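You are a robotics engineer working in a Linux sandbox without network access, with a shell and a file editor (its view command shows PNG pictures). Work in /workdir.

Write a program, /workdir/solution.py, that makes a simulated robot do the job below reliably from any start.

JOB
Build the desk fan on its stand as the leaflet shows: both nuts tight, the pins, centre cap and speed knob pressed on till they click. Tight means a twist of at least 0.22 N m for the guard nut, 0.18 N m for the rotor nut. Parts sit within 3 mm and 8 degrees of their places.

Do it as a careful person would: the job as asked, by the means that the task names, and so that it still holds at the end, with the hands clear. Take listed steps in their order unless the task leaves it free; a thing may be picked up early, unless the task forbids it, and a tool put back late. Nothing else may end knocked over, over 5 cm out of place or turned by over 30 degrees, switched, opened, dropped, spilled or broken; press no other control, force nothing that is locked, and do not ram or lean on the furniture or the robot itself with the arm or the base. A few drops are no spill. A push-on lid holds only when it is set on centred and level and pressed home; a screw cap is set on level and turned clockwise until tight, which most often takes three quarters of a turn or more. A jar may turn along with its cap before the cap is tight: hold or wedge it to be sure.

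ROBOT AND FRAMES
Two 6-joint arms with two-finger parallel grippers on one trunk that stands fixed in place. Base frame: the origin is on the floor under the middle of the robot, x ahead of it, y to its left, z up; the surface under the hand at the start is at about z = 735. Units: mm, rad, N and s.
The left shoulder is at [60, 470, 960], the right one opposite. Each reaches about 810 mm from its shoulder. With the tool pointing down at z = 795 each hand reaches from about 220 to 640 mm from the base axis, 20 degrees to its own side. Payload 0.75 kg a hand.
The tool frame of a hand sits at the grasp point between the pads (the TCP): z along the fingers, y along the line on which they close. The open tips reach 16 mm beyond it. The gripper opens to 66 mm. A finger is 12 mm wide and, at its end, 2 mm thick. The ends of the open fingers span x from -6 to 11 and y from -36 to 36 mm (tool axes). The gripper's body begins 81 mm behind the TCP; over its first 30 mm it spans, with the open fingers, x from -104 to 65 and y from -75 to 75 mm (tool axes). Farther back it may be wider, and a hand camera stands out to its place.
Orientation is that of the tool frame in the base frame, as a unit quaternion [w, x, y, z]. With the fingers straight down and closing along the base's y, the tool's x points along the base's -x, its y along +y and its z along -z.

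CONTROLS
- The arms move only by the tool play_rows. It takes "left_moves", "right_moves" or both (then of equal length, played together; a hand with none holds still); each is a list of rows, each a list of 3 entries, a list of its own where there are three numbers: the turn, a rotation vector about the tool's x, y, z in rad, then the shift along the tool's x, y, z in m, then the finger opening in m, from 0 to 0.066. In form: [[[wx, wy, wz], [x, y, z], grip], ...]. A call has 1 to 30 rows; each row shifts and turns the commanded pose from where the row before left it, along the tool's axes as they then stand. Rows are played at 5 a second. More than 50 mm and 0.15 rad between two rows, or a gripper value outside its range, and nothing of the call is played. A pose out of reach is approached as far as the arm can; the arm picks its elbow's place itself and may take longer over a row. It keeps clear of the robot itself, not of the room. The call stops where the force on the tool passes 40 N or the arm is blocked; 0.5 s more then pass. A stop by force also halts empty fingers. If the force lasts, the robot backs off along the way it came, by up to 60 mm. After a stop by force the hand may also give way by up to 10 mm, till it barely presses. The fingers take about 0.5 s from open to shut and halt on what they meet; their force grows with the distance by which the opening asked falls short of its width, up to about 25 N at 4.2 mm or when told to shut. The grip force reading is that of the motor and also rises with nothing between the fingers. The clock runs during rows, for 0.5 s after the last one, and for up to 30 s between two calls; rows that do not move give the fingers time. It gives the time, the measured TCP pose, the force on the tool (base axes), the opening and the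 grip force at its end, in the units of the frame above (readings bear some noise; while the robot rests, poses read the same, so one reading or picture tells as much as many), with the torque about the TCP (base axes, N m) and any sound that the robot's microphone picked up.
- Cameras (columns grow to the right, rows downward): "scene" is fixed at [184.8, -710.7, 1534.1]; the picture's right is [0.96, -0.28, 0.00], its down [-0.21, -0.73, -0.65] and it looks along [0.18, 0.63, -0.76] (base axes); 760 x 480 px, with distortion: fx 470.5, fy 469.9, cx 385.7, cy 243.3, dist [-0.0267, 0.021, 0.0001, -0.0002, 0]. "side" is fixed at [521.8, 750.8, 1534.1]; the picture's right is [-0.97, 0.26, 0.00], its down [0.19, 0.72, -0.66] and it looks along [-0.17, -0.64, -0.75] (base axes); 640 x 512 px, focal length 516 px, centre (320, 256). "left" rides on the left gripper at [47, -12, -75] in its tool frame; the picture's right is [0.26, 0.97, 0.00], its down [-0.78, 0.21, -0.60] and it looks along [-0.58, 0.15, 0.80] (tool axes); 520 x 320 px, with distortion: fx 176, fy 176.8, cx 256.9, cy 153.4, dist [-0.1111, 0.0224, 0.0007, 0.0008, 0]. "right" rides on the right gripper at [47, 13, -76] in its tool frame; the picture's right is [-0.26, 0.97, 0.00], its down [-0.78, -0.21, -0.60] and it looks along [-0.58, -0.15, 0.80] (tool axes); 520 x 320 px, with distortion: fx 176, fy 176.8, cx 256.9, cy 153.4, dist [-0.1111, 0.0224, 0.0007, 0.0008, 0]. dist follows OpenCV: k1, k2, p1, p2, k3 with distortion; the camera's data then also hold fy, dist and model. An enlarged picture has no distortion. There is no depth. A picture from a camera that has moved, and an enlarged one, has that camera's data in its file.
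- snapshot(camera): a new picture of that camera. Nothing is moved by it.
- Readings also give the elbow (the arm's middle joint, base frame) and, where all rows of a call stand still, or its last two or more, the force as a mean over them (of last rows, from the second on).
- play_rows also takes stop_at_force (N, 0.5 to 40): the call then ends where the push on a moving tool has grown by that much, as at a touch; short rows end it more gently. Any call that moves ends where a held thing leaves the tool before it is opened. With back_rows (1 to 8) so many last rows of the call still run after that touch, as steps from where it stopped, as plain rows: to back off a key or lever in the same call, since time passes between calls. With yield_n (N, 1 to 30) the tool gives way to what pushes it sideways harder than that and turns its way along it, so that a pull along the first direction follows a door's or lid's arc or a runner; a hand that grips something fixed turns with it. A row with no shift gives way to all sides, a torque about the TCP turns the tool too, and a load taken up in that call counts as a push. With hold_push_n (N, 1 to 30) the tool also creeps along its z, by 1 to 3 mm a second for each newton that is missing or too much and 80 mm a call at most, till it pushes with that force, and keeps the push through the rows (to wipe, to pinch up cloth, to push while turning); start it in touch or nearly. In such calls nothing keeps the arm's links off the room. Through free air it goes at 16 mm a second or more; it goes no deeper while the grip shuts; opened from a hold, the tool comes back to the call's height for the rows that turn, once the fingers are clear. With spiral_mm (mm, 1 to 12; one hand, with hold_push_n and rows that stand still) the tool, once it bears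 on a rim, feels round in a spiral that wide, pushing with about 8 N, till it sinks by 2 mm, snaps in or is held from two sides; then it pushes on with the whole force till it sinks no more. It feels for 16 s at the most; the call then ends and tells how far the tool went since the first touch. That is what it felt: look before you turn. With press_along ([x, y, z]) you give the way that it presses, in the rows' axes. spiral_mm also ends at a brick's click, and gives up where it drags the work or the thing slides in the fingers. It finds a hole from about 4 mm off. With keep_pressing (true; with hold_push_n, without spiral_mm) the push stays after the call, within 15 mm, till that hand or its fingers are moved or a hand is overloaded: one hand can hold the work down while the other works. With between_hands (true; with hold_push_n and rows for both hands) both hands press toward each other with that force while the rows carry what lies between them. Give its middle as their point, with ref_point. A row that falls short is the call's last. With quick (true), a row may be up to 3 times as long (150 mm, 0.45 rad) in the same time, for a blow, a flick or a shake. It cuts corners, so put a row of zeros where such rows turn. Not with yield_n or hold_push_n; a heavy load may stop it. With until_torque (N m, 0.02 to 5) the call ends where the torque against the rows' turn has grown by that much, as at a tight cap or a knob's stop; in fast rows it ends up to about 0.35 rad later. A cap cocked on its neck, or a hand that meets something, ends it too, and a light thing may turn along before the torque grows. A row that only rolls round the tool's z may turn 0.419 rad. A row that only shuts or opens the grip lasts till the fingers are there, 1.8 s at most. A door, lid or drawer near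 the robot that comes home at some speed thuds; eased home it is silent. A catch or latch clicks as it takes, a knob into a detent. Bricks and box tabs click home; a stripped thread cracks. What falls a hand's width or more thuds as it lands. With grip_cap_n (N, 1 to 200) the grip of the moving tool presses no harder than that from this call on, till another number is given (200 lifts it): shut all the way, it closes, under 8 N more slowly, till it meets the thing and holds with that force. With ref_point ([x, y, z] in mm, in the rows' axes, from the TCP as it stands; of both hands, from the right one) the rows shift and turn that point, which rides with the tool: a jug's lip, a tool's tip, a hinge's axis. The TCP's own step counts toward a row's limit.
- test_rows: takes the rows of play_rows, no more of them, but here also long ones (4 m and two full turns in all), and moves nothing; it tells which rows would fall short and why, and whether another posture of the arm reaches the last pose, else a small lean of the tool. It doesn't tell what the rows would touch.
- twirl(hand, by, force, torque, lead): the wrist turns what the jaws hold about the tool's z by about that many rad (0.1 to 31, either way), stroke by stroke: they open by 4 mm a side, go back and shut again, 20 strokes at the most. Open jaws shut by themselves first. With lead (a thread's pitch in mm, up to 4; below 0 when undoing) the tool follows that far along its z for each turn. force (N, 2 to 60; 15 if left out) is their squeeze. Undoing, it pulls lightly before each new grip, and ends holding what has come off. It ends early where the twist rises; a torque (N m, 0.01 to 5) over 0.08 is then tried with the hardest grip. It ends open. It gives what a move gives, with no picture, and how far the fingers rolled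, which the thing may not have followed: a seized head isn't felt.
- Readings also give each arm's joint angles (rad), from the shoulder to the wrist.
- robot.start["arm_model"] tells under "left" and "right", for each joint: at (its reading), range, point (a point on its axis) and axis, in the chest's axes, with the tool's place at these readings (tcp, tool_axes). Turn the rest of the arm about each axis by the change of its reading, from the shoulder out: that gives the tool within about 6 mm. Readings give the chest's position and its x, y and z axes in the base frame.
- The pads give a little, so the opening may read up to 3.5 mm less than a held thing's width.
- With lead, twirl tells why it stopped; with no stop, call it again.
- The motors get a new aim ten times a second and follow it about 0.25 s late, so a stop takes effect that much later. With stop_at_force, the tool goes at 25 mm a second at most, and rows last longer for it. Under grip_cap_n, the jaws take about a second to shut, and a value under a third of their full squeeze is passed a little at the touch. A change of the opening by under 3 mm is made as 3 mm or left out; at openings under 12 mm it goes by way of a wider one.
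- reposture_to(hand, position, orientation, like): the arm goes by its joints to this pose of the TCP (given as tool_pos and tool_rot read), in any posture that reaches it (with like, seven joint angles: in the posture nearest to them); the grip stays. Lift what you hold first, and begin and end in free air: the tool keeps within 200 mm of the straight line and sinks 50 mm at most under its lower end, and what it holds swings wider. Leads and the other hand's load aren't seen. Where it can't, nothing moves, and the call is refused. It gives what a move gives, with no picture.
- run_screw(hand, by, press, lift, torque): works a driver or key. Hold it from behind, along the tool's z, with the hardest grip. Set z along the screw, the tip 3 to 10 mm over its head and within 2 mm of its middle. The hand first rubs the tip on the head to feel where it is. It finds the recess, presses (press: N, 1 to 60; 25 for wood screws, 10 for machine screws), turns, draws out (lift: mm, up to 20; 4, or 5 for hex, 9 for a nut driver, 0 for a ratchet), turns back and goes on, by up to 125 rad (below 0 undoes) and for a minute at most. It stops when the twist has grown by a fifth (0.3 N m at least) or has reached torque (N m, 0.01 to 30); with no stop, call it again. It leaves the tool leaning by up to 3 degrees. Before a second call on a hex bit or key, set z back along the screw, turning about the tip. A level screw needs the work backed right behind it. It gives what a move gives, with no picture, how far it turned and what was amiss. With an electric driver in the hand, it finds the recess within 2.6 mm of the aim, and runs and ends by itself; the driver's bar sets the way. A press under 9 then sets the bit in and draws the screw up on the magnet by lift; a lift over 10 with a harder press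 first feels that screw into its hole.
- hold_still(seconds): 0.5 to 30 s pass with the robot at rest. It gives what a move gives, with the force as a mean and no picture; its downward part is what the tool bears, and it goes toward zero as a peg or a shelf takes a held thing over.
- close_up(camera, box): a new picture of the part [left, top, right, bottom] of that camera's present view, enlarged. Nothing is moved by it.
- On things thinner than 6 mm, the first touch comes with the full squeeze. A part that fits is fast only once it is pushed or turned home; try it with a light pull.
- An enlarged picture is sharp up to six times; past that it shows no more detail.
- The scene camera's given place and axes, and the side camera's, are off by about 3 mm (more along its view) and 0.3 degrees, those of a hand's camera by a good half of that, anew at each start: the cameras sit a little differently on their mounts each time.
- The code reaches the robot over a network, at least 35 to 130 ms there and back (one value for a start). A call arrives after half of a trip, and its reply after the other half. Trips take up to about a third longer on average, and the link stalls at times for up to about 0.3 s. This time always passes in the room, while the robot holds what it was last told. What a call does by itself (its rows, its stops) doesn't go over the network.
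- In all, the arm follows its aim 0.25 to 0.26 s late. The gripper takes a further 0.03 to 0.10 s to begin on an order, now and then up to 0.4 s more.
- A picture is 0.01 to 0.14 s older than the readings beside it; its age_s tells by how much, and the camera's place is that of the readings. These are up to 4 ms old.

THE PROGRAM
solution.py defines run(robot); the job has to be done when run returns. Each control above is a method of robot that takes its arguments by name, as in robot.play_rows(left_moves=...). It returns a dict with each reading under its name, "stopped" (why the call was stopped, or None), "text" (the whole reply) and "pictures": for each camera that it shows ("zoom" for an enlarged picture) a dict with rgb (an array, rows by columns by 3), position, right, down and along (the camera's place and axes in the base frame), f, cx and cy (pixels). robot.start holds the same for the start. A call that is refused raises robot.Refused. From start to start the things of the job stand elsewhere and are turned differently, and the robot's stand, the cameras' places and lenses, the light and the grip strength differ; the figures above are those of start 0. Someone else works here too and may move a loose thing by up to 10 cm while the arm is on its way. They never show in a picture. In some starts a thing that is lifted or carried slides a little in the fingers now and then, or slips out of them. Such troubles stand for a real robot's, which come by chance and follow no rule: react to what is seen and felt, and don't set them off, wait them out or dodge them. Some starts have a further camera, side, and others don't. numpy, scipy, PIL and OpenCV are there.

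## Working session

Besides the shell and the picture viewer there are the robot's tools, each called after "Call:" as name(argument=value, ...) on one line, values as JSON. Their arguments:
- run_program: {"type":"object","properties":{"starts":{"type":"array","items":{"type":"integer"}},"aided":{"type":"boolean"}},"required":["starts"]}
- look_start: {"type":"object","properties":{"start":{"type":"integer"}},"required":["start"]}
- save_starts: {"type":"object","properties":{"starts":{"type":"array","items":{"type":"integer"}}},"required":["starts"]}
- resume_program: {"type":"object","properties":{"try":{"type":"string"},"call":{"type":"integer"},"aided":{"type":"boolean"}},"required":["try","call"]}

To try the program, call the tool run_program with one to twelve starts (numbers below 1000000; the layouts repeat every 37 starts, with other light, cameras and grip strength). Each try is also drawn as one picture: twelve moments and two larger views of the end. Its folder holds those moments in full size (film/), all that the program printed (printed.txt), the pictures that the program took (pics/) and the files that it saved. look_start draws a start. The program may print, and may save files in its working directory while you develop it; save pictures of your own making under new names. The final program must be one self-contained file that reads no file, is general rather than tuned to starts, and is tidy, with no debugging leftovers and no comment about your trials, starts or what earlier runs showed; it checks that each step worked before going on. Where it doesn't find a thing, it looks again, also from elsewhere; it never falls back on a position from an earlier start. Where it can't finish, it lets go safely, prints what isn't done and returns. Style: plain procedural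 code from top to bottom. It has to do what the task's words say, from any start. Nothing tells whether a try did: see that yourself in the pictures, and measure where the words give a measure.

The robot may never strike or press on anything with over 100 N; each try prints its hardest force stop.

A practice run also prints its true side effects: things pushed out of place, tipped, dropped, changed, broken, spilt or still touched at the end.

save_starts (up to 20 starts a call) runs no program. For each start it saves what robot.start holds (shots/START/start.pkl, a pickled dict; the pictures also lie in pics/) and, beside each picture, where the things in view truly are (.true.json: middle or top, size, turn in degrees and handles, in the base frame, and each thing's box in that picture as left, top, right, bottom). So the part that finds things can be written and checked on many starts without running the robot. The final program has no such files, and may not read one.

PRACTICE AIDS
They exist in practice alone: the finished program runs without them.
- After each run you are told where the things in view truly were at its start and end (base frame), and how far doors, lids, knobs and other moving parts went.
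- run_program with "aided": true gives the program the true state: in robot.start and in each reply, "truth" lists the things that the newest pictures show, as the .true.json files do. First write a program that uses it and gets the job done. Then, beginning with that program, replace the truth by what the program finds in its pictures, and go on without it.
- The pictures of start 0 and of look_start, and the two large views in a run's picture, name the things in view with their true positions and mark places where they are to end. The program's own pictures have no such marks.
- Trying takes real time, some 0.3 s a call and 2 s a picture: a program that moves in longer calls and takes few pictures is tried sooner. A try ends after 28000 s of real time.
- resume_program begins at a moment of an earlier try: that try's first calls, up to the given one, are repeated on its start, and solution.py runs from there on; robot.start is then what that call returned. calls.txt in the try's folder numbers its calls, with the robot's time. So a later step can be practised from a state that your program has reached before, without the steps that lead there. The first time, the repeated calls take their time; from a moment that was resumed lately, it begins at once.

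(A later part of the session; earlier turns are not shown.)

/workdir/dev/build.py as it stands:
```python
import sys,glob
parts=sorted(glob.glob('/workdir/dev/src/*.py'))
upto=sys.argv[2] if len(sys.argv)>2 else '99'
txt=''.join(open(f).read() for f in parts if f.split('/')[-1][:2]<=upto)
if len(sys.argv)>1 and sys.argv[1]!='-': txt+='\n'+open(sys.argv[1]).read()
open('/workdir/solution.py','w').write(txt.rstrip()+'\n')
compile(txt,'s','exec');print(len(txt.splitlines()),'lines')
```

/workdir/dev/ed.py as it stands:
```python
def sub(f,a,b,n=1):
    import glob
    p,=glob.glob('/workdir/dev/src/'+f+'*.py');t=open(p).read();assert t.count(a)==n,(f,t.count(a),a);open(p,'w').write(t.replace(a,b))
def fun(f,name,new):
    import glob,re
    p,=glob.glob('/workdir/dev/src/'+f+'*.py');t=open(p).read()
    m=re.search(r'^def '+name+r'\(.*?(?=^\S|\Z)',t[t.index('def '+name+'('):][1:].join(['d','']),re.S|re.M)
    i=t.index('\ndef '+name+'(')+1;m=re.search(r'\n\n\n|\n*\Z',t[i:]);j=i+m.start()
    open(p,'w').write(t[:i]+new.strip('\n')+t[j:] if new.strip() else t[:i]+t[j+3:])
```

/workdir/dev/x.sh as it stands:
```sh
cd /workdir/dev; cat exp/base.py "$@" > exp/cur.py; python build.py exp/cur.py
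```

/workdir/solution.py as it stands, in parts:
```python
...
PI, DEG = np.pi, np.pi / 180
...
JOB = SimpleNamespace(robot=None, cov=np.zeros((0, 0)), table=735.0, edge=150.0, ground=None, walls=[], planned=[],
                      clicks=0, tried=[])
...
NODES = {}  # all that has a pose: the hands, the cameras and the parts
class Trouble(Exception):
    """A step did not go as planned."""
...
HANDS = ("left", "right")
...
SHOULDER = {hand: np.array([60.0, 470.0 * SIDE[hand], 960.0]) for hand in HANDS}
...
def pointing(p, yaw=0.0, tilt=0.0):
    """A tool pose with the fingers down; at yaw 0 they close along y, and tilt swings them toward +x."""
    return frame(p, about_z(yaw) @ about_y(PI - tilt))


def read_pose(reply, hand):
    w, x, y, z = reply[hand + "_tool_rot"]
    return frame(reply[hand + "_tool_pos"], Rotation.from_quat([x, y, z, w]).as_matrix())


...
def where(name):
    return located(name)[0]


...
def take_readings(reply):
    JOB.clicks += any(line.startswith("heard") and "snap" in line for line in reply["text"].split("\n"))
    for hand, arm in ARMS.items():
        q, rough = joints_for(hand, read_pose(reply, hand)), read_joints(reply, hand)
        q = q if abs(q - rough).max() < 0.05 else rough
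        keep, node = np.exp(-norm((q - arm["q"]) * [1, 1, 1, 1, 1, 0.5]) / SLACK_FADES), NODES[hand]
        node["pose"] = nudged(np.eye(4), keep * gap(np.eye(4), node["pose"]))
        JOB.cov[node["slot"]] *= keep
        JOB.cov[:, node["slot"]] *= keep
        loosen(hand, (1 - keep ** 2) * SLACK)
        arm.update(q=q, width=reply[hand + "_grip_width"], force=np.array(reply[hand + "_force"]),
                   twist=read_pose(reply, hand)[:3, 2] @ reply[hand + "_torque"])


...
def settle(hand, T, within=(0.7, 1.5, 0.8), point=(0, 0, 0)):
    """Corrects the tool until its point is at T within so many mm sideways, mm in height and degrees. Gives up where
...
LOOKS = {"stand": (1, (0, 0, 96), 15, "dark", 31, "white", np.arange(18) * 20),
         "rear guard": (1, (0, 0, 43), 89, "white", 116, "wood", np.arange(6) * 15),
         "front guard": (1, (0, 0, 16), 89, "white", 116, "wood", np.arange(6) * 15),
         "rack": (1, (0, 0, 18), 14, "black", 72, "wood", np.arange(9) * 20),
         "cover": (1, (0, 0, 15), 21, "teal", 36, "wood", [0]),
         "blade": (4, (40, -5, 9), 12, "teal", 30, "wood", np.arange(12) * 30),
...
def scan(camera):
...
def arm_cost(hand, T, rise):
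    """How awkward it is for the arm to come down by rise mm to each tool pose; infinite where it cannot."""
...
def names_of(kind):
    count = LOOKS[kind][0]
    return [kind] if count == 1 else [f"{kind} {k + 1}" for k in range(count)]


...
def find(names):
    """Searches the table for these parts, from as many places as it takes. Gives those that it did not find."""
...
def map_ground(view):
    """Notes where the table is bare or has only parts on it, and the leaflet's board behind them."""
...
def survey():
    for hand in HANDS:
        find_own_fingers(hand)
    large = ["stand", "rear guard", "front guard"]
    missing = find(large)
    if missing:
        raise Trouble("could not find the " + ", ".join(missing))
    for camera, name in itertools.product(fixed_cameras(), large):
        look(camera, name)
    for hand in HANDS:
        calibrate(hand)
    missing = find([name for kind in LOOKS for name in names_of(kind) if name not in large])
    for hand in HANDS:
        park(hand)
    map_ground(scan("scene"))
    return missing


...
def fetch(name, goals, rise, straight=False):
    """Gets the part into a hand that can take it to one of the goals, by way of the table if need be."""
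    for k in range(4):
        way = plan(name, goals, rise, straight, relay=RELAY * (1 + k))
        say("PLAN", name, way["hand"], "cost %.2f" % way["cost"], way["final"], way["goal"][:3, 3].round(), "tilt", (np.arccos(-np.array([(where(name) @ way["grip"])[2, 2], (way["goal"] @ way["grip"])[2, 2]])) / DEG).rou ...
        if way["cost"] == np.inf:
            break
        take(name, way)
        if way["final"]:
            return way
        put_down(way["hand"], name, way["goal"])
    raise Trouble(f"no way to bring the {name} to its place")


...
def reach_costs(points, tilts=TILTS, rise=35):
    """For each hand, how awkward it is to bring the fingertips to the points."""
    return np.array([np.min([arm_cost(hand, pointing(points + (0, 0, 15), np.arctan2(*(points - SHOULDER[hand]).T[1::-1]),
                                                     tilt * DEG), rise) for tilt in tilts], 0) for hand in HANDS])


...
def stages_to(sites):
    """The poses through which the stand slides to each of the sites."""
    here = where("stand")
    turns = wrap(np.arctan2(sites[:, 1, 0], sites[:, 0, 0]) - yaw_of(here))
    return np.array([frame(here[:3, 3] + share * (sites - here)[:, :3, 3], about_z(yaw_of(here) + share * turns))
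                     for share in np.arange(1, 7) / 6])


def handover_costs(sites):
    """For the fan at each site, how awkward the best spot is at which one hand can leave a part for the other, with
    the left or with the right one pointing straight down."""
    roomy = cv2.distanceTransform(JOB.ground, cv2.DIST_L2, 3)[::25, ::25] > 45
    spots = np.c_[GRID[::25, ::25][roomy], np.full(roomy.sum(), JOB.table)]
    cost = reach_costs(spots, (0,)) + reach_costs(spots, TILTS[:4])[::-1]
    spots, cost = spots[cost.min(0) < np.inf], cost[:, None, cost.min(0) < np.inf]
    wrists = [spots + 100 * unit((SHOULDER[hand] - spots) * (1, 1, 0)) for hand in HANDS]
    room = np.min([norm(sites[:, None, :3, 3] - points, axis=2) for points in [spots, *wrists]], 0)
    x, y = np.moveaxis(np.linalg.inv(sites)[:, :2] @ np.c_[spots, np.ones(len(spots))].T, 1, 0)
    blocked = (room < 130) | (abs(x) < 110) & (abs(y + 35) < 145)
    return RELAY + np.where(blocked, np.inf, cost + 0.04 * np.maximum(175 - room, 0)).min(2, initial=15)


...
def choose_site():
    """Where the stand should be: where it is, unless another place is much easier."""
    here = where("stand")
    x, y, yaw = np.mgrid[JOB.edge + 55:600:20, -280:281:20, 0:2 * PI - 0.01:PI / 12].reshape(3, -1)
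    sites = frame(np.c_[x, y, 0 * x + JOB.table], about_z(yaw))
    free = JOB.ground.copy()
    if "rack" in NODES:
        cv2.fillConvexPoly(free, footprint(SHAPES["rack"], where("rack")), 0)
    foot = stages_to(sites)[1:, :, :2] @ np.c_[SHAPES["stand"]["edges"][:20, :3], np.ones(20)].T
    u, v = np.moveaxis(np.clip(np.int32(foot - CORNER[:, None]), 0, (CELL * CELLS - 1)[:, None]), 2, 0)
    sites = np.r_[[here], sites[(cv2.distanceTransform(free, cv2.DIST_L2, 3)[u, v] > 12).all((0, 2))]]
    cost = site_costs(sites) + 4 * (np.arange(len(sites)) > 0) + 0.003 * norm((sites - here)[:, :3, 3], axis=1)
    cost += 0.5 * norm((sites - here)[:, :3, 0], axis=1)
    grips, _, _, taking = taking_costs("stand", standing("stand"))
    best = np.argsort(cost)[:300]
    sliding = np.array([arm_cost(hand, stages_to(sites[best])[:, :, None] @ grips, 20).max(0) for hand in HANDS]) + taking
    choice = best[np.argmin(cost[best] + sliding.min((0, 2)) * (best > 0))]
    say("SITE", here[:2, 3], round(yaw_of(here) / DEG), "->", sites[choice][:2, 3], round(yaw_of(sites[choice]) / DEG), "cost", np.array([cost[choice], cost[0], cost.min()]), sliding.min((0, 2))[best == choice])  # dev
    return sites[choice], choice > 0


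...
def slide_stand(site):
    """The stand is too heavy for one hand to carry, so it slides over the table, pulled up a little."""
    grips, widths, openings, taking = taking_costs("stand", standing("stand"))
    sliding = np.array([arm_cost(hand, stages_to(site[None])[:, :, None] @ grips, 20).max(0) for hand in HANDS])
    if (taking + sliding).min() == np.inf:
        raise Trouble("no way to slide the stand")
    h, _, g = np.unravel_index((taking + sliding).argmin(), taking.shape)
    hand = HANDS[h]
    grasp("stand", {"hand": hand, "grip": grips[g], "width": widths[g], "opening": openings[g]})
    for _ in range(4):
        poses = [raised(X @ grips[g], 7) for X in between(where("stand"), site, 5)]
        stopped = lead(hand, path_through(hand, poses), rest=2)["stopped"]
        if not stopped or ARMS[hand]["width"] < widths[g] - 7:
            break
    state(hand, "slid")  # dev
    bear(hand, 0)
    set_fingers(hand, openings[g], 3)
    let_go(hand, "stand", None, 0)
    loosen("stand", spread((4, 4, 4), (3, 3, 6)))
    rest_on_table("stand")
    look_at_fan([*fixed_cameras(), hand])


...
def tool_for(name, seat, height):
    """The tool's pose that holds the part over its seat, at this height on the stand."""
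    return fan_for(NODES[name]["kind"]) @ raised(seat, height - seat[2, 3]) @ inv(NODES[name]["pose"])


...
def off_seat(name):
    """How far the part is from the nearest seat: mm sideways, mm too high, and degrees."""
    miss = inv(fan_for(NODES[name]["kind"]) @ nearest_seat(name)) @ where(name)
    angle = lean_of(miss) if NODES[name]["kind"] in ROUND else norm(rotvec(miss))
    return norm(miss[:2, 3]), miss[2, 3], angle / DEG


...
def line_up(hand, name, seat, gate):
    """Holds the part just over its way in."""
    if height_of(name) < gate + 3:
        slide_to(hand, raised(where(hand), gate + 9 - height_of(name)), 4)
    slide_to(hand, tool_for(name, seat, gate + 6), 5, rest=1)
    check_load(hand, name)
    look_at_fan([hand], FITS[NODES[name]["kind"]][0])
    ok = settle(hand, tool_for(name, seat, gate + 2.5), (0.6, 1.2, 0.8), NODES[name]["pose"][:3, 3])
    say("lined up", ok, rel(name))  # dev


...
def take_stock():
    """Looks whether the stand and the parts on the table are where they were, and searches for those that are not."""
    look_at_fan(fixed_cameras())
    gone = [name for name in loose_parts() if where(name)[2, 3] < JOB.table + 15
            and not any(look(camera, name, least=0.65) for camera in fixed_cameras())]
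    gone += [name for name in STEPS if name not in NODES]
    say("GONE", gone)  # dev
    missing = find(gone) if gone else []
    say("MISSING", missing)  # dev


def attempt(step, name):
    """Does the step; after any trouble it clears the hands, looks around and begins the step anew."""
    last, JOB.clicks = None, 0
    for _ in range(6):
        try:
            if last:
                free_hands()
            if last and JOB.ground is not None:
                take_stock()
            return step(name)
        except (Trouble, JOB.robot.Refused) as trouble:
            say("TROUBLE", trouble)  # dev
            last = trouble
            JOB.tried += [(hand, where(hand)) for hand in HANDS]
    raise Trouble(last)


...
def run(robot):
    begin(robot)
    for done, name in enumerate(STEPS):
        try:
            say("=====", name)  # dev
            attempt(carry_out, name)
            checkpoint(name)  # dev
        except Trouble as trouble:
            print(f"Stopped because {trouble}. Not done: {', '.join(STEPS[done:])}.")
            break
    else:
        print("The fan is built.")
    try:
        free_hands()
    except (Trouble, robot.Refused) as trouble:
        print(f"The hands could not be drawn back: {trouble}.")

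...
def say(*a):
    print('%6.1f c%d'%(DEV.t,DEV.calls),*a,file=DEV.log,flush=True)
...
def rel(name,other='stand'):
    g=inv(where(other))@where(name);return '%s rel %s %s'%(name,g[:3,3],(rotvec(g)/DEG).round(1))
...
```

```bash
cd /workdir/dev && cat > /tmp/e.py <<'E'
import sys;sys.path.insert(0,'/workdir/dev')
from ed import *
sub('80','''    ok = settle(hand, tool_for(name, seat, gate + 2.5), (0.6, 1.2, 0.8), NODES[name]["pose"][:3, 3])
    say("lined up", ok, rel(name))  # dev''','''    settle(hand, tool_for(name, seat, gate + 2.5), (0.6, 1.2, 0.8), NODES[name]["pose"][:3, 3])
    say("lined up", off_seat(name)[0] < 0.7, rel(name))  # dev''')
sub('90','''    missing = find(gone) if gone else []
    say("MISSING", missing)  # dev
''','''    if gone:
        find(gone)
''')
sub('65','''    missing = find([name for kind in LOOKS for name in names_of(kind) if name not in large])
''','''    find([name for kind in LOOKS for name in names_of(kind) if name not in large])
''')
sub('65','''    map_ground(scan("scene"))
    return missing
''','''    map_ground(scan("scene"))
''')
sub('45','''        arm.update(q=q, width=reply[hand + "_grip_width"], force=np.array(reply[hand + "_force"]),
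                   twist=read_pose(reply, hand)[:3, 2] @ reply[hand + "_torque"])
''','''        twist = read_pose(reply, hand)[:3, 2] @ reply[hand + "_torque"]
        arm.update(q=q, width=reply[hand + "_grip_width"], twist=twist)
        arm["force"] = np.array(reply[hand + "_force"])  # dev
''')
sub('90','''        except (Trouble, JOB.robot.Refused) as trouble:
            say("TROUBLE", trouble)  # dev
''','''        except Exception as trouble:
            say("TROUBLE", trouble if isinstance(trouble, Trouble) else traceback.format_exc())  # dev
''')
sub('90','''    except (Trouble, robot.Refused) as trouble:
''','''    except Exception as trouble:
''')
sub('70','''(np.arccos(-np.array([(where(name) @ way["grip"])[2, 2], (way["goal"] @ way["grip"])[2, 2]])) / DEG)''','''(np.arccos(-0.999999 * np.array([(where(name) @ way["grip"])[2, 2], (way["goal"] @ way["grip"])[2, 2]])) / DEG)''')
sub('75','''    return np.array([np.min([arm_cost(hand, pointing(points + (0, 0, 15), np.arctan2(*(points - SHOULDER[hand]).T[1::-1]),
                                                     tilt * DEG), rise) for tilt in tilts], 0) for hand in HANDS])
''','''    costs = []
    for hand in HANDS:
        heading = np.arctan2(*(points - SHOULDER[hand]).T[1::-1])
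        costs.append([arm_cost(hand, pointing(points + (0, 0, 15), heading, tilt * DEG), rise) for tilt in tilts])
    return np.min(costs, 1)
''')
sub('75','''def handover_costs(sites):''','''def sliding_costs(sites, grips):
    """How awkward it is to slide the stand with each hand, to each site and in each grip."""
    return np.array([arm_cost(hand, stages_to(sites)[:, :, None] @ grips, 20).max(0) for hand in HANDS])


def handover_costs(sites):''')
sub('75','''    sliding = np.array([arm_cost(hand, stages_to(sites[best])[:, :, None] @ grips, 20).max(0) for hand in HANDS]) + taking
''','''    sliding = sliding_costs(sites[best], grips) + taking
''')
sub('75','''    sliding = np.array([arm_cost(hand, stages_to(site[None])[:, :, None] @ grips, 20).max(0) for hand in HANDS])
    if (taking + sliding).min() == np.inf:
        raise Trouble("no way to slide the stand")
    h, _, g = np.unravel_index((taking + sliding).argmin(), taking.shape)
''','''    cost = taking + sliding_costs(site[None], grips)
    if cost.min() == np.inf:
        raise Trouble("no way to slide the stand")
    h, _, g = np.unravel_index(cost.argmin(), cost.shape)
''')
E
python /tmp/e.py; cat > final.py <<'E'
# builds the tidy solution.py: the sources without their '# dev' lines
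import glob,ast,builtins,sys,collections
txt=''.join(open(f).read() for f in sorted(glob.glob('/workdir/dev/src/*.py')))
txt='\n'.join(l for l in txt.split('\n') if not l.endswith('# dev')).rstrip()+'\n'
tree=ast.parse(txt)
for k,l in enumerate(txt.split('\n')):
    if len(l)>120 or l!=l.rstrip(): print('long',k+1,l[:60])
top={n.name for n in tree.body if isinstance(n,(ast.FunctionDef,ast.ClassDef))}
for n in tree.body:
    if isinstance(n,ast.Assign): top|={x.id for t in n.targets for x in ast.walk(t) if isinstance(x,ast.Name)}
    if isinstance(n,(ast.Import,ast.ImportFrom)): top|={a.asname or a.name for a in n.names}
loads=collections.Counter(x.id for x in ast.walk(tree) if isinstance(x,ast.Name) and isinstance(x.ctx,ast.Load))
print('unused',[n for n in top if not loads[n]])
for f in tree.body:
    if isinstance(f,ast.FunctionDef):
        st={x.id for x in ast.walk(f) if isinstance(x,ast.Name) and isinstance(x.ctx,ast.Store)}|{x.arg for x in ast.walk(f) if isinstance(x,ast.arg)}|{x.name for x in ast.walk(f) if isinstance(x,(ast.FunctionDef,ast.ExceptHandler)) and x is not f and x.name}
        ld={x.id for x in ast.walk(f) if isinstance(x,ast.Name) and isinstance(x.ctx,ast.Load)}
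        if st-ld-{'_'}: print('unused in',f.name,st-ld-{'_'})
        if ld-st-top-set(dir(builtins)): print('UNDEFINED in',f.name,ld-st-top-set(dir(builtins)))
open(sys.argv[1] if len(sys.argv)>1 else '/workdir/solution.py','w').write(txt);print(len(txt.splitlines()),'lines')
E
python final.py /tmp/final.py; ./x.sh exp/none.py
```

```text
unused ['run']
unused in look {'X'}
2206 lines
2303 lines
```

```bash
cd /workdir; ls; ls dev dev/src; wc -l dev/src/*.py solution.py
```

```text
dev
pics
runs
shots
solution.py
start0
view
dev:
D
G
L
S
T
V
a1.py
a2.py
b2.py
b3.py
b3.txt
b4.py
body.py
build.py
bundle.py
chk.py
common.py
drift.py
dry.py
ed.py
err.py
exp
feas.py
final.py
finger.py
hy.py
hy2.py
kin0.py
leaflet.py
lib.py
mont.py
off.py
ov.py
params.json
params0.json
plot.py
pmodels.py
rk.py
rk2.py
rk3.py
slips.py
src
src_026
src_028
src_030
st.sh
stat.py
sv.py
sv2.py
t1.py
t2.py
t3.py
tab.py
top.py
v.py
x.sh

dev/src:
00_head.py
10_geometry.py
20_shapes.py
25_parts.py
30_fitting.py
40_kinematics.py
45_belief.py
50_motion.py
55_looking.py
57_survey.py
60_planning.py
65_finding.py
70_handling.py
75_site.py
80_mounting.py
85_nuts.py
90_job.py
    24 dev/src/00_head.py
    87 dev/src/10_geometry.py
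   113 dev/src/20_shapes.py
   130 dev/src/25_parts.py
   176 dev/src/30_fitting.py
    96 dev/src/40_kinematics.py
   114 dev/src/45_belief.py
   144 dev/src/50_motion.py
   121 dev/src/55_looking.py
   121 dev/src/57_survey.py
   292 dev/src/60_planning.py
   135 dev/src/65_finding.py
    85 dev/src/70_handling.py
   174 dev/src/75_site.py
   212 dev/src/80_mounting.py
    93 dev/src/85_nuts.py
   118 dev/src/90_job.py
  2303 solution.py
  4538 total
```

```bash
cd /workdir; cat dev/src/85_nuts.py; cat dev/src/90_job.py
```

```text
# ---------------------------------------------------------------- the nuts

STROKE = 2.85  # the wrist rolls from so far on one side to so far on the other
STEADYING = {"guard nut": 11, "rotor nut": 7}  # N; the harder the press on a nut, the sooner the fingers slip round it


def rolled(hand):
    return -SIDE[hand] * ARMS[hand]["q"][5]


def roll(hand, by, step, **options):
    """Rolls the wrist, clockwise seen from the hand. Gives whether it was stopped."""
    arm, n = ARMS[hand], int(np.ceil(abs(by) / step + 1e-6))
    for k in range(0, n, 30):
        rows = [[[0, 0, by / n], [0, 0, 0], arm["opening"] / 1000]] * min(30, n - k)
        reply = JOB.robot.play_rows(**{hand + "_moves": rows}, **options)
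        take_readings(reply)
        arm["aim"] = arm["q"] if reply["stopped"] else arm["aim"] - np.eye(6)[5] * SIDE[hand] * by / n * len(rows)
        if reply["stopped"]:
            return True
    return False


def regrip(hand, name):
    """Lets go, rolls back above the nut, looks how high it stands and takes it anew."""
    width, height, clearance = GRIPS[name]
    on_shaft = upright(z=max(height_of(name), SEATS[name]))
    bear(hand, 0)
    let_go(hand, name, "stand", 12 * (ARMS[hand]["width"] > 5))  # fingers that have lost it stay shut beside it
    put_node(name, "stand", on_shaft, spread((0.3, 0.3, 2), 0.5))
    ARMS[hand]["opening"] = width + 2 * clearance
    roll(hand, -STROKE - rolled(hand), 0.41)
    rebase(hand)
    look_at_fan([hand, *fixed_cameras()], name)
    say("NUT", rel(name), rel("stand", None))  # dev
    T = where("stand") @ tips_at((0, 0, height_of(name) + height), 0, 0) @ frame((2.5, 0, 0))
    T = T @ upright(yaw=yaw_of(inv(T) @ where(hand)))
    slide_to(hand, raised(T, shape_of(name)["edges"][:, 2].max() - height + 4), 8)
    slide_to(hand, T, 5)
    for _ in range(2):
        if settle(hand, T, (1.2, 1.5, 1.2)):
            break
    set_fingers(hand, 0, 3)
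    say("regrip", gap(where(hand), T)[:3], ARMS[hand]["width"])  # dev
    hang(name, hand)
    if ARMS[hand]["width"] < width - 8:
        raise Trouble(f"the fingers did not close on the {name}")


def tighten(hand, name, force, margin):
    """Turns the nut on in small steps, and presses on it so that the stand does not turn along. The twist counts only
    while the fingertips are clear of what is under the nut."""
    bear(hand, force, (0, 0, TIP[2]))
    twists = [0]
    for _ in range(22):
        roll(hand, 0.03, 0.015)
        twists.append(-ARMS[hand]["twist"])
        say("twist", round(twists[-1], 2), round(apply(inv(where("stand")) @ where(hand), TIP)[2] - SEATS[name], 1))  # dev
        if apply(inv(where("stand")) @ where(hand), TIP)[2] < SEATS[name] + 2.5:
            break
        if min(twists[-2:]) > TIGHT[name] + margin:
            return True
    return False


def screw_on(name):
    if name in mounted():
        way = plan(name, where(name)[None], 20, True, relay=np.inf)
        hand = way["hand"]
        if way["cost"] == np.inf:
            raise Trouble(f"no way to take hold of the {name}")
        grasp(name, way)
    else:
        hand, seat = bring(name)
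        enter(hand, name, seat, FITS[name][1])
    force, margin = STEADYING[name], 0.12
    for _ in range(24):
        high, stand = height_of(name) - SEATS[name], where("stand")
        if high > 2.2:
            push_to(hand, raised(where(hand), -2.5))
            roll(hand, STROKE - rolled(hand), 0.35, until_torque=0.2)
        elif roll(hand, max(STROKE - 0.7 - rolled(hand), 0), 0.1, until_torque=0.1) and high < 1.5:
            if tighten(hand, name, force, margin):
                release(hand, name)
                return check_seat(hand, name)
            margin = max(margin - 0.02, 0.06)
        say("stroke", round(high, 1), round(rolled(hand), 2), ARMS[hand]["width"])  # dev
        regrip(hand, name)
        if wrap(yaw_of(where("stand")) - yaw_of(stand)) < -6 * DEG:
            force = min(force + 3, 20)
    raise Trouble(f"the {name} does not get tight")


# ---------------------------------------------------------------- when a step fails

def is_fast(name):
    """Whether the part cannot be lifted off where it is."""
    if name in TIGHT:
        aside, high, _ = off_seat(name)
        return aside < 6 and -6 < high < 7.5
    return name == "stand" or JOB.clicks > 0


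def is_at_its_place(name):
    return FITS[NODES[name]["kind"]][0] in ["stand", *mounted()] and off_seat(name)[0] < 15


def set_down(hand, name):
    """Puts what the hand holds on the nearest free spot of the table, or just over it if the fingers stand out."""
    spots, detour = free_spots(name)
    grip, things = inv(NODES[name]["pose"]), standing(name) + JOB.planned
    reach = arm_cost(hand, spots @ grip, 35)
    nearest = np.argsort(reach + detour)[:200]
    for lift in (0, 3, 6, 10, 16):
        for spot in raised(spots[nearest[reach[nearest] < np.inf]], lift):
            if arm_cost(hand, spot @ grip, 35) < np.inf and crowding(
                    hand, spot @ grip, min(ARMS[hand]["width"] + 12, 66), obstacles(hand, things), 35) < 6:
                return put_down(hand, name, spot)
    raise Trouble(f"no room to put the {name} down")


def free_hands():
    """Sets down what the hands still hold and draws them back."""
    for hand in HANDS:
        name = held_by(hand)
        bear(hand, 0)
        if name and not is_fast(name) and ARMS[hand]["width"] > 1:
            draw_up(hand, 40)
            if ARMS[hand]["width"] > 1:
                set_down(hand, name)
        name = held_by(hand)
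        set_fingers(hand, min(ARMS[hand]["width"] + 12, 66), 3)
        if name and is_fast(name):
            hang(name, None if name == "stand" else FITS[NODES[name]["kind"]][0])
        elif name and is_at_its_place(name):
            suppose_in_place(name, None)
        elif name:
            del NODES[name]
        if not is_parked(hand):
            draw_up(hand, 60)
    for hand in HANDS:
        park(hand)


def take_stock():
    """Looks whether the stand and the parts on the table are where they were, and searches for those that are not."""
    look_at_fan(fixed_cameras())
    gone = [name for name in loose_parts() if where(name)[2, 3] < JOB.table + 15
            and not any(look(camera, name, least=0.65) for camera in fixed_cameras())]
    gone += [name for name in STEPS if name not in NODES]
    say("GONE", gone)  # dev
    if gone:
        find(gone)


def attempt(step, name):
    """Does the step; after any trouble it clears the hands, looks around and begins the step anew."""
    last, JOB.clicks = None, 0
    for _ in range(6):
        try:
            if last:
                free_hands()
            if last and JOB.ground is not None:
                take_stock()
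            return step(name)
        except Exception as trouble:
            say("TROUBLE", trouble if isinstance(trouble, Trouble) else traceback.format_exc())  # dev
            last = trouble
            JOB.tried += [(hand, where(hand)) for hand in HANDS]
    raise Trouble(last)


# ---------------------------------------------------------------- the job

STEPS = [name for kind in ("stand", *SEATS) for name in names_of(kind)]  # the leaflet's order


def carry_out(name):
    if JOB.ground is None:
        survey()
        checkpoint("survey")  # dev
    if name == "stand" or name in STEPS[:3] and norm(gap(where("stand"), JOB.planned[0][1]) * NEAR) > 35:
        place_stand()
    if name == "stand":
        return
    if name not in NODES and find([name]):
        raise Trouble(f"could not find the {name}")
    if JOB.clicks:
        return suppose_in_place(name, FITS[NODES[name]["kind"]][0])
    if name == "rear guard":
        plan_fan(where("stand"))
        make_room([other for other in loose_parts() if other != name], JOB.planned, 25)
    (screw_on if name in TIGHT else put_on)(name)


def run(robot):
    begin(robot)
    for done, name in enumerate(STEPS):
        try:
            say("=====", name)  # dev
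            attempt(carry_out, name)
            checkpoint(name)  # dev
        except Trouble as trouble:
            print(f"Stopped because {trouble}. Not done: {', '.join(STEPS[done:])}.")
            break
    else:
        print("The fan is built.")
    try:
        free_hands()
    except Exception as trouble:
        print(f"The hands could not be drawn back: {trouble}.")
```

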